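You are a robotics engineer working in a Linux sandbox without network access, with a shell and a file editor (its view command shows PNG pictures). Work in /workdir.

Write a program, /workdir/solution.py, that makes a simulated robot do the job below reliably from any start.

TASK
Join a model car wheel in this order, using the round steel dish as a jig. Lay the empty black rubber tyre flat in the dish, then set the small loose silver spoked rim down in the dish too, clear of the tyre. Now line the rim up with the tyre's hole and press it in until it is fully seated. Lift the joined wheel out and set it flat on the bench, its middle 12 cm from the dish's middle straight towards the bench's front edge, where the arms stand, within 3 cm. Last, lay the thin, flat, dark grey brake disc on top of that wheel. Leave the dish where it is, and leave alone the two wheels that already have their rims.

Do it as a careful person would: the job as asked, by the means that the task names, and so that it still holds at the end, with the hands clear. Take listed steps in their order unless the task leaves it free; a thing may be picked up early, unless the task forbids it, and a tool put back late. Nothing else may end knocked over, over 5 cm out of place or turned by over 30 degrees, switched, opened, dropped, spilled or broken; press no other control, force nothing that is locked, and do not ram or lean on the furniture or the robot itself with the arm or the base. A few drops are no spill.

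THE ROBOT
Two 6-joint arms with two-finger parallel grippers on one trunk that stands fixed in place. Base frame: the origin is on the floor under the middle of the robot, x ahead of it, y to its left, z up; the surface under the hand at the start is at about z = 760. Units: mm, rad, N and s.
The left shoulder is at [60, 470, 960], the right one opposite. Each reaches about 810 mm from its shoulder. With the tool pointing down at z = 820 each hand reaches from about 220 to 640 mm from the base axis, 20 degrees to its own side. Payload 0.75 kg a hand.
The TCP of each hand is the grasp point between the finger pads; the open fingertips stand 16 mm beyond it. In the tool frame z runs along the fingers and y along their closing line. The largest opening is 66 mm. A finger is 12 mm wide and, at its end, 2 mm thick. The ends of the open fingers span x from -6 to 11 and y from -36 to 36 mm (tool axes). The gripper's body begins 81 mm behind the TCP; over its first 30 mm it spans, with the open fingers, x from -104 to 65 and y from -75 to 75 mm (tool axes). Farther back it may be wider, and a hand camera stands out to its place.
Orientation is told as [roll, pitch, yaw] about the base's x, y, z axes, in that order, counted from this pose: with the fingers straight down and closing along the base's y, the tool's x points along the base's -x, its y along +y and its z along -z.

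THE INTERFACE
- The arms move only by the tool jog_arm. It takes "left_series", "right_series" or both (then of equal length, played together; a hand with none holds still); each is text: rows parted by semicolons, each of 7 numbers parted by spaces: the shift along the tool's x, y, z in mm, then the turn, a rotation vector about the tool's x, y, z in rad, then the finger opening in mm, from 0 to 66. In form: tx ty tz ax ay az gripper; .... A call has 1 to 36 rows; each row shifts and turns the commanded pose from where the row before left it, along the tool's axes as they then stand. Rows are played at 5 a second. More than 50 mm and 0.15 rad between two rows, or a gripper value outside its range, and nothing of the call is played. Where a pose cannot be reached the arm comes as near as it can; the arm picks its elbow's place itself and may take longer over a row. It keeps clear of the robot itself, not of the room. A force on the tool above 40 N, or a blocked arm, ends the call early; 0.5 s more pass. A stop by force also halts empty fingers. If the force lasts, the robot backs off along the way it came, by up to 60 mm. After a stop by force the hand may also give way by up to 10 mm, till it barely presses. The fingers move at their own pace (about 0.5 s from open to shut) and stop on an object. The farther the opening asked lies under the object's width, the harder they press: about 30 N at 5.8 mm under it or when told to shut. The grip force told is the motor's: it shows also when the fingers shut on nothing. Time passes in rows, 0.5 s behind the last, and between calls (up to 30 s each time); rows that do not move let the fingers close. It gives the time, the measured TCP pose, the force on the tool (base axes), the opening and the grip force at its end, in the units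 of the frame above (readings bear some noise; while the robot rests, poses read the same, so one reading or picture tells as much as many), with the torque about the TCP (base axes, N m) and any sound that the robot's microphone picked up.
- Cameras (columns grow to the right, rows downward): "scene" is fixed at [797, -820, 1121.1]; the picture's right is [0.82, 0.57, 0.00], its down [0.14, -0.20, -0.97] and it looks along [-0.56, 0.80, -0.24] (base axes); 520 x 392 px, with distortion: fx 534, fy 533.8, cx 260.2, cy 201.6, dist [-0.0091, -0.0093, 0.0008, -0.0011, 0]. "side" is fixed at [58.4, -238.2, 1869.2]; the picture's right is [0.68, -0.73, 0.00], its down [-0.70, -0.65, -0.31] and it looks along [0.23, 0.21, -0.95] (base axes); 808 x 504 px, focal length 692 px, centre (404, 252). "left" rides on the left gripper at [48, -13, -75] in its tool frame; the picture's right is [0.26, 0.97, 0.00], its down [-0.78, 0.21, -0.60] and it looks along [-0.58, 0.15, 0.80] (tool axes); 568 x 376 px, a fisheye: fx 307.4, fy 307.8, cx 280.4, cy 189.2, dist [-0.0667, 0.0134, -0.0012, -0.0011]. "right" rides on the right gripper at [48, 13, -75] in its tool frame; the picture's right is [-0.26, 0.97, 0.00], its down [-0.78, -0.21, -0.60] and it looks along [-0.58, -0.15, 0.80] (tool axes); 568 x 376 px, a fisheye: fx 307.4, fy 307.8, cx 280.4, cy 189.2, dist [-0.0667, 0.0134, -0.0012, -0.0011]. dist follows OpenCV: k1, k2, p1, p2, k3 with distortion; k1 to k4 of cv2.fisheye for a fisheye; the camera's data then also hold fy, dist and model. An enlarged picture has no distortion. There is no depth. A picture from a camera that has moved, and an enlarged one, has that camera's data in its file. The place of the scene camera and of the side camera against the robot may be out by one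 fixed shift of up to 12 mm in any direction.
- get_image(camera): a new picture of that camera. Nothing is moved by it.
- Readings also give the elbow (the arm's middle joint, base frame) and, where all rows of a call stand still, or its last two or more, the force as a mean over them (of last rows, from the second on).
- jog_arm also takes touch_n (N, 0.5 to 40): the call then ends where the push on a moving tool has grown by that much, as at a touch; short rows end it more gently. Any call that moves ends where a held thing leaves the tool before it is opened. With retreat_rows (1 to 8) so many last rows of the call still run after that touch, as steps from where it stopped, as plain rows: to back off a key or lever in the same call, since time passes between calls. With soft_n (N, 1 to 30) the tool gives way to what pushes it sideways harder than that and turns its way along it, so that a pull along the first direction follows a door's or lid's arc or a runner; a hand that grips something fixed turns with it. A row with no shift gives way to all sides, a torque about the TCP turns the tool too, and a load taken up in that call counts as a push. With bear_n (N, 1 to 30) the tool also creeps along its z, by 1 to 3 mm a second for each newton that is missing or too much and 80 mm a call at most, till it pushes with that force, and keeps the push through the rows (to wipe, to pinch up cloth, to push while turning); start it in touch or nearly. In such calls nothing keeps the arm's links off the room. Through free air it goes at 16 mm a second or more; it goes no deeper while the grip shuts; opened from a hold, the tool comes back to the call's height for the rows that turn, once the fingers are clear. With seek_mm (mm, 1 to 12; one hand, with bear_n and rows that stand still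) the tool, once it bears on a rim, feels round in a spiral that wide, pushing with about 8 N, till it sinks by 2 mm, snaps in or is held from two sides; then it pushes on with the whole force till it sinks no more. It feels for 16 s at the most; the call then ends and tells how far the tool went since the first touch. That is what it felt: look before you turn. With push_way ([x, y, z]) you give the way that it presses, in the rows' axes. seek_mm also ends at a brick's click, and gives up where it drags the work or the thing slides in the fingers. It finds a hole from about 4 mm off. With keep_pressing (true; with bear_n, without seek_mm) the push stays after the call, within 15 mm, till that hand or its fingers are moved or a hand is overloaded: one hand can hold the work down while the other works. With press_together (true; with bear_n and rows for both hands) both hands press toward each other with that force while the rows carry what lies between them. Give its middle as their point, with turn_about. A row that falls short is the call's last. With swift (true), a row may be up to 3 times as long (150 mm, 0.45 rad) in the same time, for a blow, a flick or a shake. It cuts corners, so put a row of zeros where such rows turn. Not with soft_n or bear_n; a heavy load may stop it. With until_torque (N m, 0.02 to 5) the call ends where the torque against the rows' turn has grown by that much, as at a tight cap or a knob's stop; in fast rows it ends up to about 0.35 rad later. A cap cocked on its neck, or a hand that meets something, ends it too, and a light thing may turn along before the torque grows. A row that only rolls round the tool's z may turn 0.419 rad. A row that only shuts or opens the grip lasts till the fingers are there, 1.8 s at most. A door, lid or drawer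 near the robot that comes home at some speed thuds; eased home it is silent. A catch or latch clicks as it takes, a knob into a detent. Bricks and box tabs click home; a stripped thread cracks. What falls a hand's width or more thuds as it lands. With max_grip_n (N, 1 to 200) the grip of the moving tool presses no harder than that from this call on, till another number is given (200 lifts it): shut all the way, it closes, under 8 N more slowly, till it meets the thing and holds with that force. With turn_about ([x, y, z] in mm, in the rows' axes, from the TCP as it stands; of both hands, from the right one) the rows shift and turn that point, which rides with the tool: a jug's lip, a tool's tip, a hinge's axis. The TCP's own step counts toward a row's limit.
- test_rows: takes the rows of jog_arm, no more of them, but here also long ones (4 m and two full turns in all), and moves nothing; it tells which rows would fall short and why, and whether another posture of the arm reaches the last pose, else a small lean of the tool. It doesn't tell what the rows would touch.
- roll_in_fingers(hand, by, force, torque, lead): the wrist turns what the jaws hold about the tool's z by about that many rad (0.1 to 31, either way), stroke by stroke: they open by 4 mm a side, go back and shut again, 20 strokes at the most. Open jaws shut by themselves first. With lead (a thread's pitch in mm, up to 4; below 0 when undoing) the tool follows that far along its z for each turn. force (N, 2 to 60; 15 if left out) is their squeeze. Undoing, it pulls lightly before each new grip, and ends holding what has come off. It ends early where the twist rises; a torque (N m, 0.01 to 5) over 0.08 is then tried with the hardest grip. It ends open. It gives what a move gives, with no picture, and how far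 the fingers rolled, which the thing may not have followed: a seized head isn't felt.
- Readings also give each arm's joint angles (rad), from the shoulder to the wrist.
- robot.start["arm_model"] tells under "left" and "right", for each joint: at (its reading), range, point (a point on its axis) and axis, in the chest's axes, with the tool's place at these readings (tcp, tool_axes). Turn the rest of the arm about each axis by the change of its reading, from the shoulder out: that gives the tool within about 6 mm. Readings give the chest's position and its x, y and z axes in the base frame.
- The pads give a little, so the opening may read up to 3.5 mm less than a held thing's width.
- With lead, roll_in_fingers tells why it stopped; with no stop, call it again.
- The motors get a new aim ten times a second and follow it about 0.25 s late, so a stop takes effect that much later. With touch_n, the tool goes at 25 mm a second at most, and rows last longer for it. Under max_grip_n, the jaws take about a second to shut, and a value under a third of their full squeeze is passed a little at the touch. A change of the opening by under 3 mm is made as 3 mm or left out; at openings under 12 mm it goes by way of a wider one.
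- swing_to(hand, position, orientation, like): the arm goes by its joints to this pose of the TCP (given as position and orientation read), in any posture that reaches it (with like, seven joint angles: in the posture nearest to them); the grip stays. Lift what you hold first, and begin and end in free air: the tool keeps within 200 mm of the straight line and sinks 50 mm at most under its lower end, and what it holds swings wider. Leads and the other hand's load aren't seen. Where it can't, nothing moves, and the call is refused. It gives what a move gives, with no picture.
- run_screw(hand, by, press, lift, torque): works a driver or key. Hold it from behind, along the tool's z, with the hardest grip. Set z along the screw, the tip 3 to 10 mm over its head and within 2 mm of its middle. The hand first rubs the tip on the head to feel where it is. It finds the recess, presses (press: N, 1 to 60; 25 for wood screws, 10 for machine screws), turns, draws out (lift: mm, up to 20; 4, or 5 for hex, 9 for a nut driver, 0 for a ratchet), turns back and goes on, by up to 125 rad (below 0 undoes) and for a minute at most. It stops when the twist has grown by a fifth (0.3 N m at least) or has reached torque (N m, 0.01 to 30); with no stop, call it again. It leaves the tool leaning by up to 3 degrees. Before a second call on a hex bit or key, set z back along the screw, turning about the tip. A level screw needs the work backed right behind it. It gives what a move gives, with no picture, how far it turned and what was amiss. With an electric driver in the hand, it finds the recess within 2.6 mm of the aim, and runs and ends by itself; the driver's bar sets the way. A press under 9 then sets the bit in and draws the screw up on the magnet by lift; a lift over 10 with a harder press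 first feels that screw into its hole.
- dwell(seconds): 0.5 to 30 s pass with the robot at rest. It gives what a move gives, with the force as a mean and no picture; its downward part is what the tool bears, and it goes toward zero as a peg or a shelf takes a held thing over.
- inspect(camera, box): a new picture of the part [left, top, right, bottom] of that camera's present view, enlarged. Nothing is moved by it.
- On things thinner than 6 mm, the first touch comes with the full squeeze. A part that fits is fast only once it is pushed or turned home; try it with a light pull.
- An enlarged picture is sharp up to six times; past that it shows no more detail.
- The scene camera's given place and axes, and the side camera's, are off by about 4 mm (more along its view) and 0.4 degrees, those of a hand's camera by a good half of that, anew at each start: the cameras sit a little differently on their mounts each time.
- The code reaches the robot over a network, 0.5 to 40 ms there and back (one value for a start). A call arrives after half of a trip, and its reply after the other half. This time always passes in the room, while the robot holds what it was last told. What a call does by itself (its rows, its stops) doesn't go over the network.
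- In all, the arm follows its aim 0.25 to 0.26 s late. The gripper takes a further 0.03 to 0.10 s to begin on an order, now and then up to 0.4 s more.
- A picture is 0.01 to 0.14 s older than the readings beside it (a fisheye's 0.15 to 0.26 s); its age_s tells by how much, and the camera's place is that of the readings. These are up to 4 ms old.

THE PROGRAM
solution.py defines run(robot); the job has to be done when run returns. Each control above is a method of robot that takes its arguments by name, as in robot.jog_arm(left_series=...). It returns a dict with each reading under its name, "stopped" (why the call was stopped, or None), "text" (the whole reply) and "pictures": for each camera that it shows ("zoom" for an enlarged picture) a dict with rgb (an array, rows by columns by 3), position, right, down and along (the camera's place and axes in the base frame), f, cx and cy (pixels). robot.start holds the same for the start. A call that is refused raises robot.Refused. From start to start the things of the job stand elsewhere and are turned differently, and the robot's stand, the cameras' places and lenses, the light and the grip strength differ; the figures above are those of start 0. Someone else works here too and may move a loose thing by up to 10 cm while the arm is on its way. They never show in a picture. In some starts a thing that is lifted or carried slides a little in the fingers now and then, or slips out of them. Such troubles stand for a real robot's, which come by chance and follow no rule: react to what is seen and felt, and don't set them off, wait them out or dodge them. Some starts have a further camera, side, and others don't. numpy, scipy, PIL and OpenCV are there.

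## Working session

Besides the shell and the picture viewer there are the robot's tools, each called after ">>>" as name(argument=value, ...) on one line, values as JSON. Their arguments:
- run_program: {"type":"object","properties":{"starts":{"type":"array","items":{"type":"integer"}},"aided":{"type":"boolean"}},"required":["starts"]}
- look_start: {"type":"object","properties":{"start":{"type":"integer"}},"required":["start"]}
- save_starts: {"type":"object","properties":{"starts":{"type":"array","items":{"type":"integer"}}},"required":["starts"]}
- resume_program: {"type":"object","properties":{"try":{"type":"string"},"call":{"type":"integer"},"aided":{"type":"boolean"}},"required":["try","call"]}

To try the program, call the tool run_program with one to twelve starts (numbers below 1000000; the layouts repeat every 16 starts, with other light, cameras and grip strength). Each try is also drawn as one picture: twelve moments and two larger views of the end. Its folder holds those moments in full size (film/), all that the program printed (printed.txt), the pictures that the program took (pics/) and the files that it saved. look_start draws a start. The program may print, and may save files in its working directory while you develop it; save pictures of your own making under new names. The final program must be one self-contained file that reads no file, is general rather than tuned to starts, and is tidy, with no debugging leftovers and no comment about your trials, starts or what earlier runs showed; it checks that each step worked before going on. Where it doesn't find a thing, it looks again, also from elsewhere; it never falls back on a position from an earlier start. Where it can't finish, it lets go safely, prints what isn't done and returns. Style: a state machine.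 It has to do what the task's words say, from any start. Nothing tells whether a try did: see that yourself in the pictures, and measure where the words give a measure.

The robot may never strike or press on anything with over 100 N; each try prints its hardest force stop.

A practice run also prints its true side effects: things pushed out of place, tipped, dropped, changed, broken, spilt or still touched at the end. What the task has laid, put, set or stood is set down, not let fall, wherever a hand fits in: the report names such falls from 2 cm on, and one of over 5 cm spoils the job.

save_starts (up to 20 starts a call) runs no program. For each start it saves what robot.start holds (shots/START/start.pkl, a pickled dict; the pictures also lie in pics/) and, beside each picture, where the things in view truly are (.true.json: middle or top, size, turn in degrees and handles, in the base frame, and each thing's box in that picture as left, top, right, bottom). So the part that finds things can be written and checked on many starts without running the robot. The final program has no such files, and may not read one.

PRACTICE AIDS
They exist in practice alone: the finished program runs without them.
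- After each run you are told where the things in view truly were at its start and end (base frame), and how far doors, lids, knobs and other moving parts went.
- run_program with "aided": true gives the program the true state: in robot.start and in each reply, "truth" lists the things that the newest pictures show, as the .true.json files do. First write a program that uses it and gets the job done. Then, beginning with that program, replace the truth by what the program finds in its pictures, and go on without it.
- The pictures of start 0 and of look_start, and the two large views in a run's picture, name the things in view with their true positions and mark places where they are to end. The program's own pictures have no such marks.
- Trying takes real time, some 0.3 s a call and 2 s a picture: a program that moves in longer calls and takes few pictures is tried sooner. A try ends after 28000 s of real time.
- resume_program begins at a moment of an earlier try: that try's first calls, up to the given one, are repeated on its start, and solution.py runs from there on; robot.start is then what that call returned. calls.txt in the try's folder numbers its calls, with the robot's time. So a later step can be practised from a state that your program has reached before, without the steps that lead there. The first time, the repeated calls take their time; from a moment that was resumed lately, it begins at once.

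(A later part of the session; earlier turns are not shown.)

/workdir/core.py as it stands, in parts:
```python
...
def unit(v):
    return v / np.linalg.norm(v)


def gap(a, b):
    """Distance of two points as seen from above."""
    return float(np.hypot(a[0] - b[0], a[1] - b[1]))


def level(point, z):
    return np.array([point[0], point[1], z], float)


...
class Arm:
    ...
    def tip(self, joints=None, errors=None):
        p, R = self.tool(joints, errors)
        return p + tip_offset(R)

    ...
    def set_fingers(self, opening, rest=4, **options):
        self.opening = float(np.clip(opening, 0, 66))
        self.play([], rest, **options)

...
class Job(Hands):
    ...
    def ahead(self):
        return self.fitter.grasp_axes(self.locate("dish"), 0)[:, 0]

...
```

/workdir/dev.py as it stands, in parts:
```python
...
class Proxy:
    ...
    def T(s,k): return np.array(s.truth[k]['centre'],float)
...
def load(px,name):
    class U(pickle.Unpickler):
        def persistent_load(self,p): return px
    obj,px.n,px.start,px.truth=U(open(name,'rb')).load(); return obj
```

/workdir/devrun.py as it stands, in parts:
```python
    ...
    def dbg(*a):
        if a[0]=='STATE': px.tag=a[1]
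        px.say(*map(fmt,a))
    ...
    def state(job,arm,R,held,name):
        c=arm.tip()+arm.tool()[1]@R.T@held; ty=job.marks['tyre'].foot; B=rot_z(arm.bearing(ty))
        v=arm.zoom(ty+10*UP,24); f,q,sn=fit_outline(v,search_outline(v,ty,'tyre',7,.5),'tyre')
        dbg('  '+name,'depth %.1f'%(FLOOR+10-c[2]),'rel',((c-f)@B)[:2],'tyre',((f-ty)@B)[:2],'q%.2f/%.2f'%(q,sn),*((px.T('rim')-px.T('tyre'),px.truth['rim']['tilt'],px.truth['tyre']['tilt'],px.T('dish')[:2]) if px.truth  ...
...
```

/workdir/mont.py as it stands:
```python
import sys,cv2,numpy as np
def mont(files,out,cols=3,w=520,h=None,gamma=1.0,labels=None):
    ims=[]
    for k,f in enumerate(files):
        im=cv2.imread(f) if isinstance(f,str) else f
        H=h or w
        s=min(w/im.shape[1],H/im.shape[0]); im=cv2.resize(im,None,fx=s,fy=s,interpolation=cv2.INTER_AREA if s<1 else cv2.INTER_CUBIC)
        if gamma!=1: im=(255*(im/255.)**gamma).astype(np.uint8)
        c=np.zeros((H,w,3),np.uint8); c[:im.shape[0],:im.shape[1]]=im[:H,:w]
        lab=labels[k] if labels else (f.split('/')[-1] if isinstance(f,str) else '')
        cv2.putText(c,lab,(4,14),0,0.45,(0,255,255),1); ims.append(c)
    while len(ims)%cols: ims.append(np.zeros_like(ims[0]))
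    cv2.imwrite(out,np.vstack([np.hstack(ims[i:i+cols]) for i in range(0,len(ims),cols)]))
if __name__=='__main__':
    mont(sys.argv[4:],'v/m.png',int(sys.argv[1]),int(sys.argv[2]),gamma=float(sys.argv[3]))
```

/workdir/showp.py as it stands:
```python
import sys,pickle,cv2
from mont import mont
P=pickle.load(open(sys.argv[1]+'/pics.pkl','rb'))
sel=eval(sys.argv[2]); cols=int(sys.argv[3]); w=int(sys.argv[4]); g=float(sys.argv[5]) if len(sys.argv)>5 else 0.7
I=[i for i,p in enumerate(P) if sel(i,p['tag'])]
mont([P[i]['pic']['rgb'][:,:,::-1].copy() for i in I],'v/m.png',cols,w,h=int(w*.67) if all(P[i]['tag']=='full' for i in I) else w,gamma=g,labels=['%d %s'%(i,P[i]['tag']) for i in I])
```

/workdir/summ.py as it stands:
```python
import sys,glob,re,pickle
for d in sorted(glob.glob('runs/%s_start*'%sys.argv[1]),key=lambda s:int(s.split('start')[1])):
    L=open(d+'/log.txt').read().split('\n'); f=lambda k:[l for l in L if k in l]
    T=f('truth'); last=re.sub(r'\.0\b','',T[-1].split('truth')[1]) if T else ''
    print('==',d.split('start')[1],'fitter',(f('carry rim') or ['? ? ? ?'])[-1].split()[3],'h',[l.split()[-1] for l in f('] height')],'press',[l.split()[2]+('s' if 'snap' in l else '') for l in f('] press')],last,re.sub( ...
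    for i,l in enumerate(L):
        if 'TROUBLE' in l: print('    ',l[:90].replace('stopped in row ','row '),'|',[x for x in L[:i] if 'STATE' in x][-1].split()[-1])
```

>>> run_program(starts=[17,27,33,43], aided=true)

```text
start 17: the program ran to its end; ended at 258 s after 204 calls; force stops 0; side effects: none; picture: runs/021_start17/film.png
truly, at the start (base frame, mm): front model tyre middle [284.0, 70.0, 765.0], turned -80.0 degrees; steel parts dish middle [490.0, -72.0, 768.0], turned -90.0 degrees; front silver model wheel middle [390.0, 100.0, 764.0], turned -90.0 degrees; bench front strip top [315.0, 50.0, 760.0], turned -90.0 degrees; grey brake disc middle [436.0, -157.0, 762.0], turned 32.0 degrees; steel tweezers middle [456.0, -250.0, 764.0], turned -90.0 degrees; tweezers leaf middle [451.0, -250.0, 763.0], turned to -0.0 degrees (shut 0.0, open 4.0); red cabin tub middle [506.0, 102.0, 771.0], turned -70.0 degrees; black chassis pan middle [667.0, -105.0, 770.0], turned -90.0 degrees; red car seat middle [625.0, 251.0, 771.0], turned -150.0 degrees; small clear bag middle [630.0, 38.0, 763.0]; left-hand red intake duct middle [647.0, 215.0, 765.0], turned -52.0 degrees; grey sanding stick middle [465.0, 450.0, 762.0], turned -86.0 degrees; kit box lid middle [595.0, -432.0, 780.0], turned 0.0 degrees; red headlamp cover pair middle [658.0, 25.0, 761.0], turned -99.0 degrees
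truly, at the end (base frame, mm): front model tyre middle [376.0, -75.0, 765.0], turned -98.0 degrees; steel parts dish middle [491.0, -73.0, 768.0], turned -92.0 degrees; front silver model wheel middle [376.0, -75.0, 765.0], turned -107.0 degrees; bench front strip top [315.0, 50.0, 760.0], turned -90.0 degrees; grey brake disc middle [378.0, -74.0, 771.0], turned 46.0 degrees; tweezers leaf middle [451.0, -250.0, 763.0], turned to -0.0 degrees (shut 0.0, open 4.0); steel tweezers middle [456.0, -250.0, 764.0], turned -90.0 degrees; grey sanding stick middle [465.0, 450.0, 762.0], turned -86.0 degrees; kit box lid middle [595.0, -432.0, 780.0], turned 0.0 degrees; red cabin tub middle [506.0, 102.0, 771.0], turned -70.0 degrees; red car seat middle [625.0, 251.0, 771.0], turned -150.0 degrees; steel paint stirrer middle [532.0, 628.0, 761.0], turned 0.0 degrees; left-hand red intake duct middle [647.0, 215.0, 765.0], turned -52.0 degrees; blue decal card middle [675.0, 425.0, 760.0], turned -90.0 degrees; open kit box middle [385.0, -715.0, 784.0], turned 180.0 degrees; yellow cement brush middle [551.0, 656.0, 763.0], turned 3.0 degrees
truly, parts that move: tweezers leaf turns from 0 (shut) to 4 (open) degrees: -0 at the start, -0 to -0 on the way, -0 at the end
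Setback: the disc isn't where it was
Done.

start 27: the program ran to its end; ended at 319 s after 241 calls; force stops 0; side effects: none; picture: runs/021_start27/film.png
truly, at the start (base frame, mm): front model tyre middle [418.0, -16.0, 765.0], turned 4.0 degrees; steel parts dish middle [538.0, -13.0, 768.0], turned -90.0 degrees; front silver model wheel middle [440.0, 150.0, 764.0], turned -90.0 degrees; bench front strip top [365.0, 100.0, 760.0], turned -90.0 degrees; grey brake disc middle [342.0, -112.0, 762.0], turned -14.0 degrees; tweezers leaf middle [501.0, -200.0, 763.0], turned to -0.0 degrees (shut 0.0, open 4.0); steel tweezers middle [506.0, -200.0, 764.0], turned -90.0 degrees; red cabin tub middle [556.0, 152.0, 771.0], turned -70.0 degrees; kit box lid middle [645.0, -382.0, 780.0], turned 0.0 degrees; black chassis pan middle [717.0, -55.0, 770.0], turned -90.0 degrees; instruction sheet middle [754.0, -187.0, 760.0], its own corners [[626.0, -96.0, 760.0], [625.0, -278.0, 760.0], [882.0, -279.0, 760.0], [883.0, -97.0, 760.0]], 100% lying open; small clear bag middle [680.0, 88.0, 763.0]
truly, at the end (base frame, mm): front model tyre middle [413.0, -14.0, 765.0], turned -4.0 degrees; steel parts dish middle [532.0, -14.0, 768.0], turned -91.0 degrees; front silver model wheel middle [413.0, -14.0, 765.0], turned -105.0 degrees; bench front strip top [365.0, 100.0, 760.0], turned -90.0 degrees; grey brake disc middle [414.0, -13.0, 771.0], turned -14.0 degrees; tweezers leaf middle [501.0, -200.0, 763.0], turned to -0.0 degrees (shut 0.0, open 4.0); steel tweezers middle [506.0, -200.0, 764.0], turned -90.0 degrees; grey sanding stick middle [515.0, 500.0, 762.0], turned -86.0 degrees; kit box lid middle [645.0, -382.0, 780.0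], turned 0.0 degrees; red cabin tub middle [556.0, 152.0, 771.0], turned -70.0 degrees; clear window piece middle [488.0, -639.0, 767.0], turned -170.0 degrees; open kit box middle [435.0, -665.0, 784.0], turned 180.0 degrees; red car seat middle [675.0, 301.0, 771.0], turned -150.0 degrees; red body shell middle [395.0, -711.0, 782.0], turned -92.0 degrees; rear model tyre middle [463.0, -687.0, 767.0], turned -90.0 degrees; left-hand red intake duct middle [697.0, 265.0, 765.0], turned -52.0 degrees
truly, parts that move: tweezers leaf turns from 0 (shut) to 4 (open) degrees: -0 at the start, -0 to -0 on the way, -0 at the end
Setback: the tyre isn't where it was
Done.

start 33: the program ran to its end; ended at 241 s after 195 calls; force stops 0; side effects: none; picture: runs/021_start33/film.png
truly, at the start (base frame, mm): front model tyre middle [284.0, 70.0, 765.0], turned -80.0 degrees; steel parts dish middle [490.0, -72.0, 768.0], turned -90.0 degrees; front silver model wheel middle [390.0, 100.0, 764.0], turned -90.0 degrees; bench front strip top [315.0, 50.0, 760.0], turned -90.0 degrees; grey brake disc middle [436.0, -157.0, 762.0], turned 32.0 degrees; steel tweezers middle [456.0, -250.0, 764.0], turned -90.0 degrees; tweezers leaf middle [451.0, -250.0, 763.0], turned to -0.0 degrees (shut 0.0, open 4.0); red cabin tub middle [506.0, 102.0, 771.0], turned -70.0 degrees; black chassis pan middle [667.0, -105.0, 770.0], turned -90.0 degrees; kit box lid middle [595.0, -432.0, 780.0], turned 0.0 degrees; instruction sheet middle [704.0, -237.0, 760.0], its own corners [[576.0, -146.0, 760.0], [575.0, -328.0, 760.0], [832.0, -329.0, 760.0], [833.0, -147.0, 760.0]], 100% lying open; red car seat middle [625.0, 251.0, 771.0], turned -150.0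 degrees; small clear bag middle [630.0, 38.0, 763.0]; left-hand red intake duct middle [647.0, 215.0, 765.0], turned -52.0 degrees; model engine middle [718.0, -107.0, 774.0], turned -90.0 degrees; red headlamp cover pair middle [658.0, 25.0, 761.0], turned -99.0 degrees
truly, at the end (base frame, mm): front model tyre middle [370.0, -76.0, 765.0], turned -95.0 degrees; steel parts dish middle [487.0, -74.0, 768.0], turned -91.0 degrees; front silver model wheel middle [370.0, -76.0, 765.0], turned -96.0 degrees; bench front strip top [315.0, 50.0, 760.0], turned -90.0 degrees; grey brake disc middle [370.0, -75.0, 771.0], turned 44.0 degrees; tweezers leaf middle [451.0, -250.0, 763.0], turned to -0.0 degrees (shut 0.0, open 4.0); steel tweezers middle [456.0, -250.0, 764.0], turned -90.0 degrees; grey sanding stick middle [465.0, 450.0, 762.0], turned -86.0 degrees; kit box lid middle [595.0, -432.0, 780.0], turned 0.0 degrees; red car seat middle [625.0, 251.0, 771.0], turned -150.0 degrees; red cabin tub middle [506.0, 102.0, 771.0], turned -70.0 degrees; steel paint stirrer middle [532.0, 628.0, 761.0], turned 0.0 degrees; left-hand red intake duct middle [647.0, 215.0, 765.0], turned -52.0 degrees; blue decal card middle [675.0, 425.0, 760.0], turned -90.0 degrees; race number decal middle [681.0, 411.0, 761.0], turned -90.0 degrees; open kit box middle [385.0, -715.0, 784.0], turned 180.0 degrees
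truly, parts that move: tweezers leaf turns from 0 (shut) to 4 (open) degrees: -0 at the start, -0 to -0 on the way, -0 at the end
Done.

start 43: the program ran to its end; ended at 281 s after 215 calls; force stops 0; side effects: none; picture: runs/021_start43/film.png
truly, at the start (base frame, mm): front model tyre middle [418.0, -16.0, 765.0], turned 4.0 degrees; steel parts dish middle [538.0, -13.0, 768.0], turned -90.0 degrees; front silver model wheel middle [440.0, 150.0, 764.0], turned -90.0 degrees; bench front strip top [365.0, 100.0, 760.0], turned -90.0 degrees; grey brake disc middle [342.0, -112.0, 762.0], turned -14.0 degrees; red cabin tub middle [556.0, 153.0, 771.0], turned -70.0 degrees; tweezers leaf middle [502.0, -200.0, 763.0], turned to -0.0 degrees (shut 0.0, open 4.0); steel tweezers middle [506.0, -200.0, 764.0], turned -90.0 degrees; small clear bag middle [680.0, 88.0, 763.0]; red car seat middle [675.0, 301.0, 771.0], turned -150.0 degrees; red headlamp cover pair middle [708.0, 76.0, 761.0], turned -99.0 degrees; left-hand red intake duct middle [697.0, 265.0, 765.0], turned -52.0 degrees; toothpick middle [748.0, 136.0, 761.0], turned -100.0 degrees; red dashboard middle [743.0, 66.0, 769.0], turned -169.0 degrees; black rear subframe middle [777.0, 91.0, 762.0], turned -110.0 degrees; black chassis pan middle [717.0, -55.0, 770.0], turned -90.0 degrees
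truly, at the end (base frame, mm): front model tyre middle [421.0, -16.0, 765.0], turned 3.0 degrees; steel parts dish middle [540.0, -17.0, 768.0], turned -91.0 degrees; front silver model wheel middle [421.0, -16.0, 765.0], turned -108.0 degrees; bench front strip top [365.0, 100.0, 760.0], turned -90.0 degrees; grey brake disc middle [422.0, -15.0, 771.0], turned -15.0 degrees; tweezers leaf middle [502.0, -200.0, 763.0], turned to -0.0 degrees (shut 0.0, open 4.0); steel tweezers middle [506.0, -200.0, 764.0], turned -90.0 degrees; grey sanding stick middle [515.0, 500.0, 762.0], turned -86.0 degrees; kit box lid middle [645.0, -382.0, 780.0], turned 0.0 degrees; red cabin tub middle [556.0, 153.0, 771.0], turned -70.0 degrees; clear window piece middle [488.0, -639.0, 767.0], turned -170.0 degrees; open kit box middle [435.0, -665.0, 784.0], turned -180.0 degrees; red car seat middle [675.0, 301.0, 771.0], turned -150.0 degrees; red body shell middle [395.0, -710.0, 782.0], turned -92.0 degrees; rear silver model wheel middle [463.0, -687.0, 767.0], turned -90.0 degrees; rear model tyre middle [463.0, -687.0, 767.0], turned -90.0 degrees
truly, parts that move: tweezers leaf turns from 0 (shut) to 4 (open) degrees: -0 at the start, -0 to -0 on the way, -0 at the end
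Done.
```

```bash
cd /workdir && python3 summ.py 021 | cut -c1-220; for s in 17 27 33 43; do echo "-- $s"; sed -n '/STATE insert_rim/,/released/p' runs/021_start$s/log.txt | grep -E 'sink|showing|hook|height|settle' | sed 's/^\[[0-9]*\] *//' | tr '\n' '|' | cut -c1-900; echo; done; grep -h ' sink ' runs/021_*/log.txt | awk '{d=$3-$4; if (d>=0.7) n++; t++} END{print n, t}'
```

```text
== 17 fitter right h ['9.14'] press ['10s', '16s']  disc rim-tyre [0 0 0] disc-tyre [2 1 6] tyre-dish [-115 -2 -3] dish [491 -73 768] tilt (0 0 0) final [2.8 0.5 10.0] [4.6 -0.4 0.0]
     [170] TROUBLE the disc isn't where it was | lay_disc
== 27 fitter right h ['9.81'] press ['10s']  disc rim-tyre [0 0 0] disc-tyre [1 1 6] tyre-dish [-119 0 -3] dish [532 -14 768] tilt (0 0 0) final [1.0 0.8 10.0] [0.7 1.2 0.0]
     [44] TROUBLE the tyre isn't where it was | lay_tyre
== 33 fitter right h ['9.01'] press ['10s', '16s']  disc rim-tyre [0 0 0] disc-tyre [0 1 6] tyre-dish [-117 -2 -3] dish [487 -74 768] tilt (0 0 0) final [1.5 0.8 10.0] [2.6 -0.5 0.0]
== 43 fitter right h ['9.04'] press ['10s', '16s']  disc rim-tyre [0 0 0] disc-tyre [1 1 6] tyre-dish [-119 1 -3] dish [540 -17 768] tilt (0 0 0) final [1.8 0.8 10.0] [1.8 1.5 0.0]
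-- 17
sink -0.79 -1.00 29.62|settle [-0.5 -0.5 4.3]|settle [1.1 0.8 3.8]|settle [1.3 1.2 3.4]|settle [-1.9 -1.9 -2.3]|settle [-0.7 0.2 -1.6]|settle [-0.5 0.5 -0.3]|sink 0.34 0.37 25.45|showing 4.97 4.58|hook -1.00 4.97 [-1.6 -2.4 -5.0]|sink 0.13 -2.09 24.67|sink -2.09 -2.74 30.10|sink -2.77 -3.00 17.34|sink -1.49 -1.58 25.55|height 9.14|

-- 27
sink 0.40 0.09 23.33|settle [1.0 0.3 4.5]|settle [2.2 0.6 4.4]|settle [0.6 0.1 1.4]|settle [0.3 -0.0 0.3]|sink -2.31 -2.43 19.19|showing 2.17 2.95|settle [0.6 -0.6 2.0]|settle [1.1 0.6 3.0]|settle [0.2 -0.8 0.3]|sink -1.85 -1.86 22.56|showing 2.74 3.17|settle [0.5 0.6 2.0]|settle [0.7 0.9 2.2]|settle [-0.7 0.3 0.6]|sink 0.58 -0.51 23.07|sink -0.51 -0.25 27.72|showing 4.35 5.12|hook -1.00 4.35 [1.1 2.5 -4.3]|sink -0.91 -0.96 26.46|sink -0.96 -1.13 27.90|sink -0.01 -0.14 23.70|height 9.81|

-- 33
sink -0.20 -0.75 27.60|settle [-0.9 0.5 4.3]|settle [1.6 1.2 4.2]|settle [0.9 1.3 2.5]|settle [-2.1 -0.4 -1.6]|settle [1.7 1.6 2.3]|settle [0.1 0.6 1.3]|settle [0.3 0.6 0.8]|sink -0.86 -0.87 24.49|showing 3.73 3.50|hook -1.00 3.73 [-0.7 -1.9 -3.7]|sink -1.79 -2.14 26.55|sink -1.50 -1.66 25.93|sink -1.38 -1.60 26.25|height 9.01|

-- 43
sink 0.88 0.37 26.66|settle [-1.4 -1.1 3.9]|settle [1.9 0.1 4.5]|settle [0.5 0.2 0.4]|sink -0.97 -0.60 25.86|showing 4.00 4.28|hook -1.00 4.00 [-0.1 -0.2 -4.0]|sink -1.55 -1.70 25.10|sink -1.22 -1.52 25.22|sink -0.39 -0.74 24.59|height 9.04|

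7 69
```

```bash
cd /workdir && cat > faults.py <<'EOF'
import devrun, core
from core import *
LAY={(465,24):8,(484,23):9,(466,49):10,(489,-39):12,(470,-60):14,(487,33):15,(473,-11):4,(483,-64):6,(490,-72):1,(538,-13):11}
class Faulty(Job):
    PLAN={}
    def __init__(s,robot):
        super().__init__(robot); s.fault=None; s.px=robot; s.n=0; s.chosen=False
    def choose(s):
        if not s.chosen:
            s.chosen=True; s.fault=s.PLAN.get(LAY.get(tuple(int(x) for x in s.px.T('dish')[:2])))
    def lay_tyre(s):
        s.choose(); return super().lay_tyre()
    def drop(s):
        a=s.load.arm; w=a.opening; a.set_fingers(a.width+8); a.set_fingers(w); core.dbg('FAULT',s.fault); core.dbg_truth('fault'); s.fault=None
    def carry_over(s,point):
        f=s.fault
        if f and f[0]=='wall' and f[1]==s.state.__name__:
            d=s.marks['dish'].foot; a=s.load.arm
            other=a.tip() if gap(a.tip(),d)>40 else point
            super().carry_over(d+f[2]*unit(level(other-d,0))); s.drop()
        super().carry_over(point)
    def hook_in(s,hole,R):
        f=s.fault
        if f and f[0]=='aim':
            s.n+=1; hole=hole+f[1]*s.ahead()
            if s.n>=2: s.fault=None
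        if f and f[0]=='over':
            s.fitter.go(level(hole+f[1]*s.ahead(),s.fitter.tip()[2]),R); s.drop()
        super().hook_in(hole,R)
    def put(s,point):
        f=s.fault
        if f and f[0]=='disc' and s.load.kind=='disc':
            a=s.load.arm; a.go(a.tip()+[f[1],0,0]); s.drop()
        super().put(point)
def go(robot,plan):
    Faulty.PLAN=plan; devrun.go(robot,J=Faulty)
EOF
cat > solution.py <<'EOF'
import sys; sys.path.insert(0,"/workdir")
import faults
def run(robot): faults.go(robot,{8:('wall','set_rim',38),9:('wall','lay_tyre',36),10:('aim',5),12:('wall','set_wheel',42),14:('disc',9),15:('over',4)})
EOF
```

```text
(no output)
```

>>> run_program(starts=[8,9,10,12,14,15], aided=true)

```text
start 8: the program ran to its end; ended at 591 s after 455 calls; force stops 0; side effects: tyre/cap doesn't lie flat; picture: runs/022_start8/film.png
truly, at the start (base frame, mm): front model tyre middle [342.0, 35.0, 765.0], turned -12.0 degrees; steel parts dish middle [465.0, 24.0, 768.0], turned -90.0 degrees; front silver model wheel middle [390.0, 150.0, 764.0], turned -90.0 degrees; bench front strip top [315.0, 100.0, 760.0], turned -90.0 degrees; grey brake disc middle [367.0, -185.0, 762.0], turned 113.0 degrees; red cabin tub middle [506.0, 152.0, 771.0], turned -70.0 degrees; steel tweezers middle [456.0, -200.0, 764.0], turned -90.0 degrees; tweezers leaf middle [451.0, -200.0, 763.0], turned to -0.0 degrees (shut 0.0, open 4.0); small clear bag middle [630.0, 88.0, 763.0]; red car seat middle [625.0, 301.0, 771.0], turned -150.0 degrees; left-hand red intake duct middle [647.0, 265.0, 765.0], turned -52.0 degrees; red headlamp cover pair middle [658.0, 75.0, 761.0], turned -99.0 degrees; toothpick middle [687.0, 80.0, 766.0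], turned -171.0 degrees; toothpick middle [698.0, 136.0, 761.0], turned -100.0 degrees; red dashboard middle [693.0, 66.0, 769.0], turned -169.0 degrees; black rear subframe middle [727.0, 91.0, 762.0], turned -110.0 degrees
truly, at the end (base frame, mm): front model tyre middle [464.0, 21.0, 769.0], turned -2.0 degrees; steel parts dish middle [456.0, 31.0, 768.0], turned -89.0 degrees; front silver model wheel middle [441.0, 57.0, 772.0], turned -117.0 degrees; bench front strip top [315.0, 100.0, 760.0], turned -90.0 degrees; grey brake disc middle [367.0, -185.0, 762.0], turned 113.0 degrees; tweezers leaf middle [451.0, -200.0, 763.0], turned to -0.0 degrees (shut 0.0, open 4.0); steel tweezers middle [456.0, -200.0, 764.0], turned -90.0 degrees; grey sanding stick middle [465.0, 500.0, 762.0], turned -86.0 degrees; kit box lid middle [595.0, -382.0, 780.0], turned 0.0 degrees; red cabin tub middle [506.0, 152.0, 771.0], turned -70.0 degrees; red car seat middle [625.0, 301.0, 771.0], turned -150.0 degrees; clear window piece middle [438.0, -639.0, 767.0], turned -170.0 degrees; open kit box middle [385.0, -665.0, 784.0], turned 180.0 degrees; left-hand red intake duct middle [647.0, 265.0, 765.0], turned -52.0 degrees; rear silver model wheel middle [413.0, -687.0, 767.0], turned -90.0 degrees; rear model tyre middle [413.0, -687.0, 767.0], turned -90.0 degrees
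truly, parts that move: tweezers leaf turns from 0 (shut) to 4 (open) degrees: -0 at the start, -0 to -0 on the way, -0 at the end
Setback: the rim has slipped out of the fingers
Setback: the fingers didn't come down round the rim
Setback: the fingers didn't come down round the rim
Setback: the rim is nowhere to be seen
Setback: the rim is nowhere to be seen
Setback: the rim is nowhere to be seen
Not done: laying the tyre in the dish; setting the rim beside it; pressing the rim in; setting the wheel on the bench; laying the disc on the wheel.

start 9: the program ran to its end; ended at 439 s after 266 calls; force stops 0; side effects: tyre doesn't lie flat; picture: runs/022_start9/film.png
truly, at the start (base frame, mm): front model tyre middle [378.0, 44.0, 765.0], turned 159.0 degrees; steel parts dish middle [484.0, 23.0, 768.0], turned -90.0 degrees; front silver model wheel middle [390.0, 200.0, 764.0], turned -90.0 degrees; bench front strip top [315.0, 150.0, 760.0], turned -90.0 degrees; grey brake disc middle [296.0, -30.0, 762.0], turned -162.0 degrees; steel tweezers middle [456.0, -150.0, 764.0], turned -90.0 degrees; tweezers leaf middle [451.0, -150.0, 763.0], turned to -0.0 degrees (shut 0.0, open 4.0); red cabin tub middle [506.0, 202.0, 771.0], turned -70.0 degrees; small clear bag middle [630.0, 138.0, 763.0]; red car seat middle [625.0, 351.0, 771.0], turned -150.0 degrees; red headlamp cover pair middle [658.0, 125.0, 761.0], turned -99.0 degrees; left-hand red intake duct middle [647.0, 315.0, 765.0], turned -52.0 degrees; black chassis pan middle [667.0, -5.0, 770.0], turned -90.0 degrees; toothpick middle [687.0, 130.0, 766.0], turned -171.0 degrees; red dashboard middle [693.0, 116.0, 769.0], turned -169.0 degrees; kit box lid middle [595.0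, -332.0, 780.0], turned 0.0 degrees
truly, at the end (base frame, mm): front model tyre middle [452.0, 25.0, 776.0], turned 149.0 degrees; steel parts dish middle [484.0, 23.0, 768.0], turned -90.0 degrees; front silver model wheel middle [390.0, 200.0, 764.0], turned -90.0 degrees; bench front strip top [315.0, 150.0, 760.0], turned -90.0 degrees; grey brake disc middle [296.0, -30.0, 762.0], turned -162.0 degrees; tweezers leaf middle [451.0, -150.0, 763.0], turned to -0.0 degrees (shut 0.0, open 4.0); red cabin tub middle [506.0, 202.0, 771.0], turned -70.0 degrees; steel tweezers middle [456.0, -150.0, 764.0], turned -90.0 degrees; grey sanding stick middle [465.0, 550.0, 762.0], turned -86.0 degrees; kit box lid middle [595.0, -332.0, 780.0], turned 0.0 degrees; clear window piece middle [438.0, -589.0, 767.0], turned -170.0 degrees; open kit box middle [385.0, -615.0, 784.0], turned 180.0 degrees; red car seat middle [625.0, 351.0, 771.0], turned -150.0 degrees; red body shell middle [345.0, -661.0, 782.0], turned -92.0 degrees; rear model tyre middle [413.0, -637.0, 767.0], turned -90.0 degrees; left-hand red intake duct middle [647.0, 315.0, 765.0], turned -52.0 degrees
truly, parts that move: tweezers leaf turns from 0 (shut) to 4 (open) degrees: -0 at the start, -0 to -0 on the way, -0 at the end; gooseneck lamp button slides from 0 (shut) to 3 (open) mm: -0 at the start, -0 to -0 on the way, -0 at the end
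Setback: the tyre isn't where it was
Setback: the tyre has slipped out of the fingers
Setback: the tyre is nowhere to be seen
Setback: the tyre is nowhere to be seen
Setback: the tyre is nowhere to be seen
Not done: laying the tyre in the dish; setting the rim beside it; pressing the rim in; setting the wheel on the bench; laying the disc on the wheel.

start 10: the program ran to its end; ended at 401 s after 306 calls; force stops 0; side effects: none; picture: runs/022_start10/film.png
truly, at the start (base frame, mm): front model tyre middle [306.0, 134.0, 765.0], turned -36.0 degrees; steel parts dish middle [466.0, 49.0, 768.0], turned -90.0 degrees; front silver model wheel middle [390.0, 200.0, 764.0], turned -90.0 degrees; bench front strip top [315.0, 150.0, 760.0], turned -90.0 degrees; grey brake disc middle [399.0, -153.0, 762.0], turned 67.0 degrees; tweezers leaf middle [451.0, -150.0, 763.0], turned to -0.0 degrees (shut 0.0, open 4.0); steel tweezers middle [456.0, -150.0, 764.0], turned -90.0 degrees; red cabin tub middle [506.0, 202.0, 771.0], turned -70.0 degrees; small clear bag middle [630.0, 138.0, 763.0]; red headlamp cover pair middle [658.0, 125.0, 761.0], turned -99.0 degrees; red car seat middle [625.0, 351.0, 771.0], turned -150.0 degrees; black chassis pan middle [667.0, -5.0, 770.0], turned -90.0 degrees; left-hand red intake duct middle [647.0, 315.0, 765.0], turned -52.0 degrees; kit box lid middle [595.0, -332.0, 780.0], turned 0.0 degrees; toothpick middle [687.0, 130.0, 766.0], turned -171.0 degrees; toothpick middle [698.0, 186.0, 761.0], turned -100.0 degrees
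truly, at the end (base frame, mm): front model tyre middle [351.0, 44.0, 765.0], turned -35.0 degrees; steel parts dish middle [471.0, 46.0, 768.0], turned -87.0 degrees; front silver model wheel middle [351.0, 44.0, 765.0], turned -102.0 degrees; bench front strip top [315.0, 150.0, 760.0], turned -90.0 degrees; grey brake disc middle [353.0, 44.0, 771.0], turned 81.0 degrees; tweezers leaf middle [451.0, -150.0, 763.0], turned to -0.0 degrees (shut 0.0, open 4.0); red cabin tub middle [506.0, 202.0, 771.0], turned -70.0 degrees; grey sanding stick middle [465.0, 550.0, 762.0], turned -86.0 degrees; steel tweezers middle [456.0, -150.0, 764.0], turned -90.0 degrees; kit box lid middle [595.0, -332.0, 780.0], turned 0.0 degrees; clear window piece middle [438.0, -589.0, 767.0], turned -170.0 degrees; open kit box middle [385.0, -615.0, 784.0], turned 180.0 degrees; red body shell middle [345.0, -661.0, 782.0], turned -92.0 degrees; rear model tyre middle [413.0, -637.0, 767.0], turned -90.0 degrees; red car seat middle [625.0, 351.0, 771.0], turned -150.0 degrees; left-hand red intake duct middle [647.0, 315.0, 765.0], turned -52.0 degrees
truly, parts that move: tweezers leaf turns from 0 (shut) to 4 (open) degrees: -0 at the start, -0 to -0 on the way, -0 at the end
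Setback: the tyre doesn't lie flat where it was put
Done.

start 12: the program ran to its end; ended at 609 s after 457 calls; force stops 0; side effects: none; picture: runs/022_start12/film.png
truly, at the start (base frame, mm): front model tyre middle [351.0, 3.0, 765.0], turned 110.0 degrees; steel parts dish middle [489.0, -39.0, 768.0], turned -90.0 degrees; front silver model wheel middle [390.0, 100.0, 764.0], turned -90.0 degrees; bench front strip top [315.0, 50.0, 760.0], turned -90.0 degrees; grey brake disc middle [334.0, -204.0, 762.0], turned 90.0 degrees; steel tweezers middle [456.0, -250.0, 764.0], turned -90.0 degrees; tweezers leaf middle [451.0, -250.0, 763.0], turned to -0.0 degrees (shut 0.0, open 4.0); red cabin tub middle [506.0, 102.0, 771.0], turned -70.0 degrees; black chassis pan middle [667.0, -105.0, 770.0], turned -90.0 degrees; small clear bag middle [630.0, 38.0, 763.0]; kit box lid middle [595.0, -432.0, 780.0], turned 0.0 degrees; instruction sheet middle [704.0, -237.0, 760.0], its own corners [[576.0, -146.0, 760.0], [575.0, -328.0, 760.0], [832.0, -329.0, 760.0], [833.0, -147.0, 760.0]], 100% lying open; red headlamp cover pair middle [658.0, 25.0, 761.0], turned -99.0 degrees; model engine middle [718.0, -107.0, 774.0], turned -90.0 degrees; toothpick middle [687.0, 30.0, 766.0], turned -171.0 degrees; red dashboard middle [693.0, 16.0, 769.0], turned -169.0 degrees
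truly, at the end (base frame, mm): front model tyre middle [365.0, -41.0, 765.0], turned 100.0 degrees; steel parts dish middle [485.0, -43.0, 768.0], turned -89.0 degrees; front silver model wheel middle [365.0, -41.0, 765.0], turned -45.0 degrees; bench front strip top [315.0, 50.0, 760.0], turned -90.0 degrees; grey brake disc middle [334.0, -204.0, 762.0], turned 90.0 degrees; tweezers leaf middle [451.0, -250.0, 763.0], turned to -0.0 degrees (shut 0.0, open 4.0); steel tweezers middle [456.0, -250.0, 764.0], turned -90.0 degrees; grey sanding stick middle [465.0, 450.0, 762.0], turned -86.0 degrees; kit box lid middle [595.0, -432.0, 780.0], turned 0.0 degrees; red cabin tub middle [506.0, 102.0, 771.0], turned -70.0 degrees; red car seat middle [625.0, 251.0, 771.0], turned -150.0 degrees; left-hand red intake duct middle [647.0, 215.0, 765.0], turned -52.0 degrees; clear window piece middle [438.0, -689.0, 767.0], turned -170.0 degrees; blue decal card middle [675.0, 425.0, 760.0], turned -90.0 degrees; race number decal middle [681.0, 411.0, 761.0], turned -90.0 degrees; open kit box middle [385.0, -715.0, 784.0], turned 180.0 degrees
truly, parts that move: tweezers leaf turns from 0 (shut) to 4 (open) degrees: -0 at the start, -0 to -0 on the way, -0 at the end
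Setback: the tyre has slipped out of the fingers
Setback: the rim didn't come along with the tyre
Setback: the rim is nowhere to be seen
Setback: the rim is nowhere to be seen
Setback: the rim is nowhere to be seen
Not done: laying the tyre in the dish; setting the rim beside it; pressing the rim in; setting the wheel on the bench; laying the disc on the wheel.

start 14: the program ran to its end; ended at 613 s after 358 calls; force stops 1, the hardest at 40 N; side effects: none; picture: runs/022_start14/film.png
truly, at the start (base frame, mm): front model tyre middle [379.0, -73.0, 765.0], turned 150.0 degrees; steel parts dish middle [470.0, -60.0, 768.0], turned -90.0 degrees; front silver model wheel middle [390.0, 100.0, 764.0], turned -90.0 degrees; bench front strip top [315.0, 50.0, 760.0], turned -90.0 degrees; grey brake disc middle [429.0, -231.0, 762.0], turned 13.0 degrees; tweezers leaf middle [451.0, -250.0, 763.0], turned to -0.0 degrees (shut 0.0, open 4.0); steel tweezers middle [456.0, -250.0, 764.0], turned -90.0 degrees; kit box lid middle [595.0, -432.0, 780.0], turned 0.0 degrees; red cabin tub middle [506.0, 102.0, 771.0], turned -70.0 degrees; instruction sheet middle [704.0, -237.0, 760.0], its own corners [[576.0, -146.0, 760.0], [575.0, -328.0, 760.0], [832.0, -329.0, 760.0], [833.0, -147.0, 760.0]], 100% lying open; black chassis pan middle [667.0, -105.0, 770.0], turned -90.0 degrees; small clear bag middle [630.0, 38.0, 763.0]; model engine middle [718.0, -107.0, 774.0], turned -90.0 degrees; red headlamp cover pair middle [658.0, 25.0, 761.0], turned -99.0 degrees; red car seat middle [625.0, 251.0, 771.0], turned -150.0 degrees; silver exhaust silencer middle [753.0, -116.0, 766.0], turned -90.0 degrees
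truly, at the end (base frame, mm): front model tyre middle [351.0, -63.0, 765.0], turned 155.0 degrees; steel parts dish middle [470.0, -63.0, 768.0], turned -91.0 degrees; front silver model wheel middle [351.0, -63.0, 765.0], turned -99.0 degrees; bench front strip top [315.0, 50.0, 760.0], turned -90.0 degrees; grey brake disc middle [362.0, -67.0, 772.0], turned 34.0 degrees; tweezers leaf middle [451.0, -250.0, 763.0], turned to -0.0 degrees (shut 0.0, open 4.0); steel tweezers middle [456.0, -250.0, 764.0], turned -90.0 degrees; grey sanding stick middle [465.0, 450.0, 762.0], turned -86.0 degrees; kit box lid middle [595.0, -432.0, 780.0], turned 0.0 degrees; red cabin tub middle [506.0, 102.0, 771.0], turned -70.0 degrees; red car seat middle [625.0, 251.0, 771.0], turned -150.0 degrees; steel paint stirrer middle [532.0, 628.0, 761.0], turned 0.0 degrees; left-hand red intake duct middle [647.0, 215.0, 765.0], turned -52.0 degrees; blue decal card middle [675.0, 425.0, 760.0], turned -90.0 degrees; open kit box middle [385.0, -715.0, 784.0], turned 180.0 degrees; race number decal middle [681.0, 411.0, 761.0], turned -90.0 degrees
truly, parts that move: tweezers leaf turns from 0 (shut) to 4 (open) degrees: -0 at the start, -0 to -0 on the way, -0 at the end
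Setback: the disc has slipped out of the fingers
Setback: the disc isn't where it was
Setback: the disc is nowhere to be seen
Setback: the disc is nowhere to be seen
Setback: the disc is nowhere to be seen
Not done: laying the disc on the wheel.

start 15: the program ran to its end; ended at 383 s after 296 calls; force stops 0; side effects: none; picture: runs/022_start15/film.png
truly, at the start (base frame, mm): front model tyre middle [394.0, 119.0, 765.0], turned -143.0 degrees; steel parts dish middle [487.0, 33.0, 768.0], turned -90.0 degrees; front silver model wheel middle [390.0, 200.0, 764.0], turned -90.0 degrees; bench front strip top [315.0, 150.0, 760.0], turned -90.0 degrees; grey brake disc middle [368.0, -89.0, 762.0], turned -88.0 degrees; red cabin tub middle [506.0, 202.0, 771.0], turned -70.0 degrees; red car seat middle [625.0, 351.0, 771.0], turned -150.0 degrees; left-hand red intake duct middle [647.0, 315.0, 765.0], turned -52.0 degrees; steel tweezers middle [456.0, -150.0, 764.0], turned -90.0 degrees; tweezers leaf middle [451.0, -150.0, 763.0], turned to -0.0 degrees (shut 0.0, open 4.0); right-hand red intake duct middle [691.0, 351.0, 766.0], turned -64.0 degrees; small clear bag middle [630.0, 138.0, 763.0]; red roof panel middle [706.0, 335.0, 761.0], turned -90.0 degrees; grey sanding stick middle [465.0, 550.0, 762.0], turned -86.0 degrees; toothpick middle [713.0, 295.0, 761.0], turned -23.0 degrees; red car seat middle [712.0, 368.0, 776.0], turned -68.0 degrees
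truly, at the end (base frame, mm): front model tyre middle [369.0, 30.0, 765.0], turned -150.0 degrees; steel parts dish middle [487.0, 34.0, 768.0], turned -90.0 degrees; front silver model wheel middle [369.0, 30.0, 765.0], turned -106.0 degrees; bench front strip top [315.0, 150.0, 760.0], turned -90.0 degrees; grey brake disc middle [370.0, 28.0, 771.0], turned -77.0 degrees; tweezers leaf middle [451.0, -150.0, 763.0], turned to -0.0 degrees (shut 0.0, open 4.0); red cabin tub middle [506.0, 202.0, 771.0], turned -70.0 degrees; grey sanding stick middle [465.0, 550.0, 762.0], turned -86.0 degrees; steel tweezers middle [456.0, -150.0, 764.0], turned -90.0 degrees; kit box lid middle [595.0, -332.0, 780.0], turned 0.0 degrees; clear window piece middle [438.0, -589.0, 767.0], turned -170.0 degrees; open kit box middle [385.0, -615.0, 784.0], turned 180.0 degrees; red body shell middle [345.0, -661.0, 782.0], turned -92.0 degrees; red car seat middle [625.0, 351.0, 771.0], turned -150.0 degrees; left-hand red intake duct middle [647.0, 315.0, 765.0], turned -52.0 degrees; rear model tyre middle [451.0, -660.0, 767.0], turned -90.0 degrees
truly, parts that move: tweezers leaf turns from 0 (shut) to 4 (open) degrees: -0 at the start, -0 to -0 on the way, -0 at the end
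Setback: the rim has slipped out of the fingers
Setback: the disc isn't where it was
Setback: the disc isn't where it was
Done.
```

```bash
cd /workdir && for s in 8 9 10 12 14 15; do echo "-- $s"; grep -E 'truth (fault|trouble)|FAULT|height|STATE free' runs/022_start$s/log.txt | sed 's/\.0//g; s/disc-tyre/dt/; s/truth //' | awk '!seen[substr($0,index($0," "))]++' | cut -c1-130 | head -7; done; python3 - <<'EOF'
import pickle,re
from mont import mont
ims=[];labs=[]
for s in (8,9,12,14):
    d='runs/022_start%d'%s; L=open(d+'/log.txt').read().split('\n')
    P=pickle.load(open(d+'/pics.pkl','rb'))
    n0=[int(re.match(r'\[(\d+)',l).group(1)) for l in L if 'FAULT' in l][0]
    if s==12: n0=[int(re.match(r'\[(\d+)',l).group(1)) for l in L if 'come along' in l][0]-3
    Z=[p for p in P if p['n']>n0 and p['pic'].get('model')!='fisheye']
    W=[p for p in P if p['n']>n0 and p['pic'].get('model')=='fisheye']
    for p in (Z[0],Z[2],W[2]): ims.append(p['pic']['rgb'][...,::-1].copy()); labs.append('s%d %d'%(s,p['n']))
mont(ims,'v/m.png',3,380,260,gamma=0.7,labels=labs)
EOF
```

```text
-- 8
[82] FAULT (wall set_rim 38)
[82]   fault rim-tyre [-22 36 3] dt [-106 -199 -7] tyre-dish [8 -10 1] dish [465 24 768] tilt (44 0 0)
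[84]   trouble rim-tyre [-22 36 3] dt [-106 -199 -7] tyre-dish [8 -10 1] dish [465 24 768] tilt (44 0 0)
[115]   trouble rim-tyre [-22 36 3] dt [-102 -202 -7] tyre-dish [8 -10 1] dish [461 27 768] tilt (45 0 0)
[156]   trouble rim-tyre [-22 36 3] dt [-98 -205 -7] tyre-dish [8 -10 1] dish [457 30 768] tilt (45 0 0)
[252]   trouble rim-tyre [-23 36 3] dt [-97 -206 -7] tyre-dish [8 -10 1] dish [456 31 768] tilt (45 0 0)
-- 9
[47]   trouble rim-tyre [88 168 -1] dt [-6 -62 -3] tyre-dish [-182 9 -3] dish [484 23 768] tilt (0 0 0)
[68] FAULT (wall lay_tyre 36)
[68]   fault rim-tyre [-62 175 -12] dt [-156 -55 -14] tyre-dish [-32 2 8] dish [484 23 768] tilt (0 51 0)
[70]   trouble rim-tyre [-62 175 -12] dt [-156 -55 -14] tyre-dish [-32 2 8] dish [484 23 768] tilt (0 51 0)
-- 10
[131] height 12.93
[134]   trouble rim-tyre [-3 19 13] dt [-75 -189 -7] tyre-dish [9 -11 1] dish [465 47 768] tilt (1 0 0)
[216] height 13.39
[237] height 10.16
-- 12
[127] height 9.45
[156] FAULT (wall set_wheel 42)
[156]   fault rim-tyre [0 0 0] dt [-79 -156 -3] tyre-dish [-72 -5 -3] dish [485 -43 768] tilt (180 180 0)
[157]   trouble rim-tyre [0 0 0] dt [-79 -156 -3] tyre-dish [-72 -5 -3] dish [485 -43 768] tilt (180 180 0)
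[184]   trouble rim-tyre [0 0 0] dt [-31 -163 -3] tyre-dish [-120 2 -3] dish [485 -43 768] tilt (180 180 0)
-- 14
[123] height 9.49
[182] FAULT (disc 9)
[182]   fault rim-tyre [0 0 0] dt [11 -4 7] tyre-dish [-119 0 -3] dish [470 -63 768] tilt (0 0 0)
[182]   trouble rim-tyre [0 0 0] dt [11 -4 7] tyre-dish [-119 0 -3] dish [470 -63 768] tilt (0 0 0)
-- 15
[114] FAULT (over 4)
[114]   fault rim-tyre [0 0 7] dt [-127 -111 -7] tyre-dish [6 -11 1] dish [489 33 768] tilt (40 0 0)
[114]   trouble rim-tyre [0 0 7] dt [-127 -111 -7] tyre-dish [6 -11 1] dish [489 33 768] tilt (40 0 0)
[119] STATE free_rim
[206] height 9.59
[246]   trouble rim-tyre [0 0 0] dt [-1 -119 -3] tyre-dish [-118 -4 -3] dish [487 34 768] tilt (0 0 0)
[260]   trouble rim-tyre [0 0 0] dt [-38 -198 -3] tyre-dish [-118 -4 -3] dish [487 34 768] tilt (0 0 0)Traceback (most recent call last):
  File "<stdin>", line 11, in <module>
IndexError: list index out of range
```

View /workdir/v/m.png

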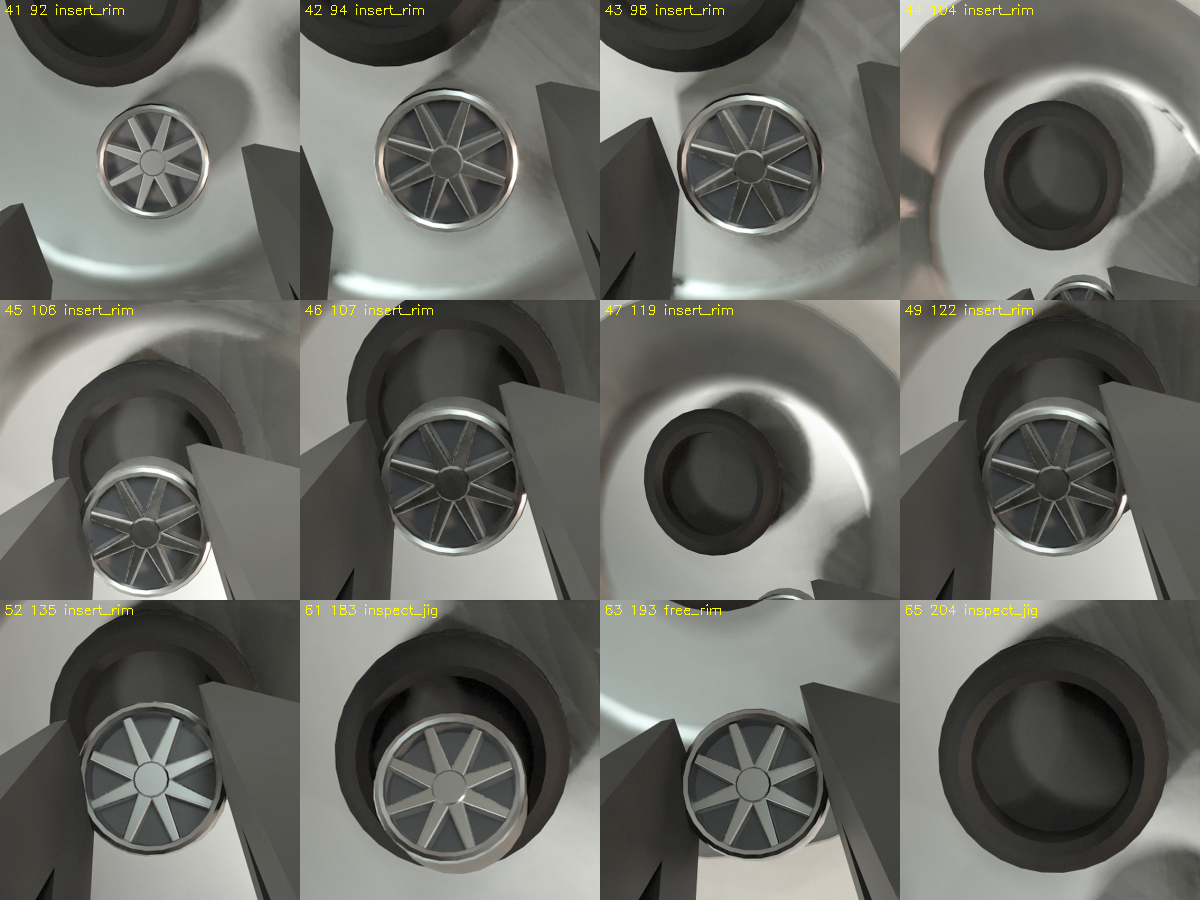

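```bash
cd /workdir && sed -n '/FAULT/,$p' runs/022_start14/log.txt | grep -vE 'truth|STATE' | cut -c1-130 | head -22; echo; sed -n '/FAULT/,$p' runs/022_start8/log.txt | grep -vE 'truth|STATE' | grep -vE 'rim .* 0\.[012][0-9]$' | cut -c1-110 | head -26; grep -l "slipped" runs/0*/printed.txt runs/0*/log.txt 2>/dev/null | tr '\n' ' '
```

```text
[182] FAULT (disc 9)
[182] TROUBLE the disc has slipped out of the fingers
[185] look right [370.0 -50.0 840.0] True ((disc [190.0 11.0]) (tyre [356.0 -62.0]) (rim [482.0 -27.0]) (rim [513.0 -64.0]) (dish 
[186]    measure disc [0.4 -0.2 0.0] 0.58 0.84
[188] TROUBLE the disc isn't where it was
[190] look left [260.0 110.0 860.0] True ()
[192] look left [330.0 -30.0 880.0] True ((tyre [357.0 -62.0]) (dish [474.0 -62.0]))
[194] look left [190.6 11.0 825.0] True ()
[197] look right [190.6 11.0 825.0] True ((rim [230.0 -78.0]))
[200] look left [370.0 50.0 840.0] True ((tyre [358.0 -61.0]))
[203] look right [260.0 -110.0 860.0] True ((tyre [357.0 -62.0]) (rim [285.0 -156.0]))
[205] look right [330.0 30.0 880.0] True ((tyre [356.0 -61.0]))
[208] look left [400.0 100.0 890.0] True ((tyre [358.0 -62.0]) (rim [504.0 76.0]))
[210] look left [380.0 170.0 880.0] True ()
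[213] look right [370.0 -50.0 840.0] True ((tyre [357.0 -62.0]) (rim [482.0 -27.0]) (rim [513.0 -64.0]) (dish [474.0 -62.0]))
[216] look left [300.0 270.0 870.0] True ()
[218] look left [470.0 90.0 830.0] True ((tyre [358.0 -62.0]))
[221] look right [400.0 -100.0 890.0] True ((tyre [357.0 -62.0]) (dish [475.0 -62.0]))
[223] look right [380.0 -170.0 880.0] True ((tyre [357.0 -62.0]))
[226] look left [510.0 70.0 880.0] True ((tyre [357.0 -63.0]) (rim [516.0 126.0]) (dish [476.0 -62.0]))
[228] look left [440.0 260.0 860.0] True ()
[231] look right [470.0 -90.0 830.0] True ((rim [464.0 -29.0]) (dish [475.0 -63.0]))

[82] FAULT (wall set_rim 38)
[84]    measure dish [0.1 -0.5 0.0] 0.53 0.53
[84] TROUBLE the rim has slipped out of the fingers
[87]    measure band [-0.1 0.3 0.0] 0.86
[92] look left [470.0 90.0 830.0] True ((rim [448.0 46.0]) (rim [491.0 24.0]) (dish [466.0 20.0]))
[97] look left [510.0 70.0 880.0] True ((disc [366.0 -190.0]) (rim [368.0 -187.0]) (rim [494.0 152.0]) (rim [4
[101]    measure rim [-13.7 21.7 0.0] 0.30
[103] look left [461.9 33.7 825.0] True ((rim [493.0 20.0]) (dish [466.0 19.0]))
[105]    measure rim [-14.0 24.0 0.0] 0.35
[105] carry rim left [452.2 43.2 763.7] [461.9 32.9 763.7] 9.00
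[107]    measure rim [-0.2 0.2 0.0] 0.57
[109]    measure rim [-0.3 0.4 0.0] 0.58
[113]     sink 0.58 0.41 28.45
[113]   down [0.1 -0.3 0.4] [0.0 28.0 9.0 -2.0 -3.0 1.0]
[115]    measure rim [-4.8 3.3 0.0] 0.49
[115] TROUBLE the fingers didn't come down round the rim
[118]    measure band [-3.9 3.0 0.0] 0.85
[123] look left [470.0 90.0 830.0] True ((rim [499.0 102.0]) (rim [444.0 49.0]) (rim [488.0 26.0]) (rim [443.0
[130] look left [510.0 70.0 880.0] True ((disc [366.0 -190.0]) (rim [517.0 146.0]) (rim [368.0 -187.0]) (rim [
[137]    measure rim [-18.3 24.9 0.0] 0.31
[139] look left [451.8 43.5 825.0] True ((rim [486.0 23.0]) (dish [462.0 22.0]))
[144] look right [451.8 43.5 825.0] True ((dish [461.0 23.0]))
[145]    measure rim [-18.4 26.8 0.0] 0.42
[145] carry rim left [447.6 46.1 763.7] [457.9 35.9 763.7] 8.00
[148]    measure rim [0.1 0.5 0.0] 0.60
[150]    measure rim [-0.3 -0.0 0.0] 0.55
runs/022_start12/printed.txt runs/022_start14/printed.txt runs/022_start15/printed.txt runs/022_start8/printed.txt runs/022_start9/printed.txt runs/022_start12/log.txt runs/022_start14/log.txt runs/022_start15/log.txt runs/022_start8/log.txt runs/022_start9/log.txt 
```

```bash
cd /workdir && python3 - <<'EOF'
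import pickle
for e in pickle.load(open('runs/022_start14/log.pkl','rb')):
    if e['r'].get('stopped'): print(e['n'],e['tag'],e['r']['stopped'][:60],e['r']['right_position'],e['r']['left_position'])
EOF
grep -hE '\] look' runs/0{16,17,19,20,21,22}_start*/log.txt | grep -oE '\((disc|tyre) \[[0-9.]+ -?[0-9.]+' | tr -d '([' | awk '$2<250{print $1,int($2),int($3)}' | sort | uniq -c | sort -k3n | head -12 | tr '\n' ';'; python3 showp.py runs/022_start14 "lambda i,t: int(t.split()[0]) in (185,186,188)" 3 400 0.7
```

```text
137 press_rim stopped in row 4 (right hand): the force on the tool passed  [473.6, -56.8, 786.5] [325.2, 364.0, 921.4]
      1 disc 190 11;      1 disc 219 -83;
```

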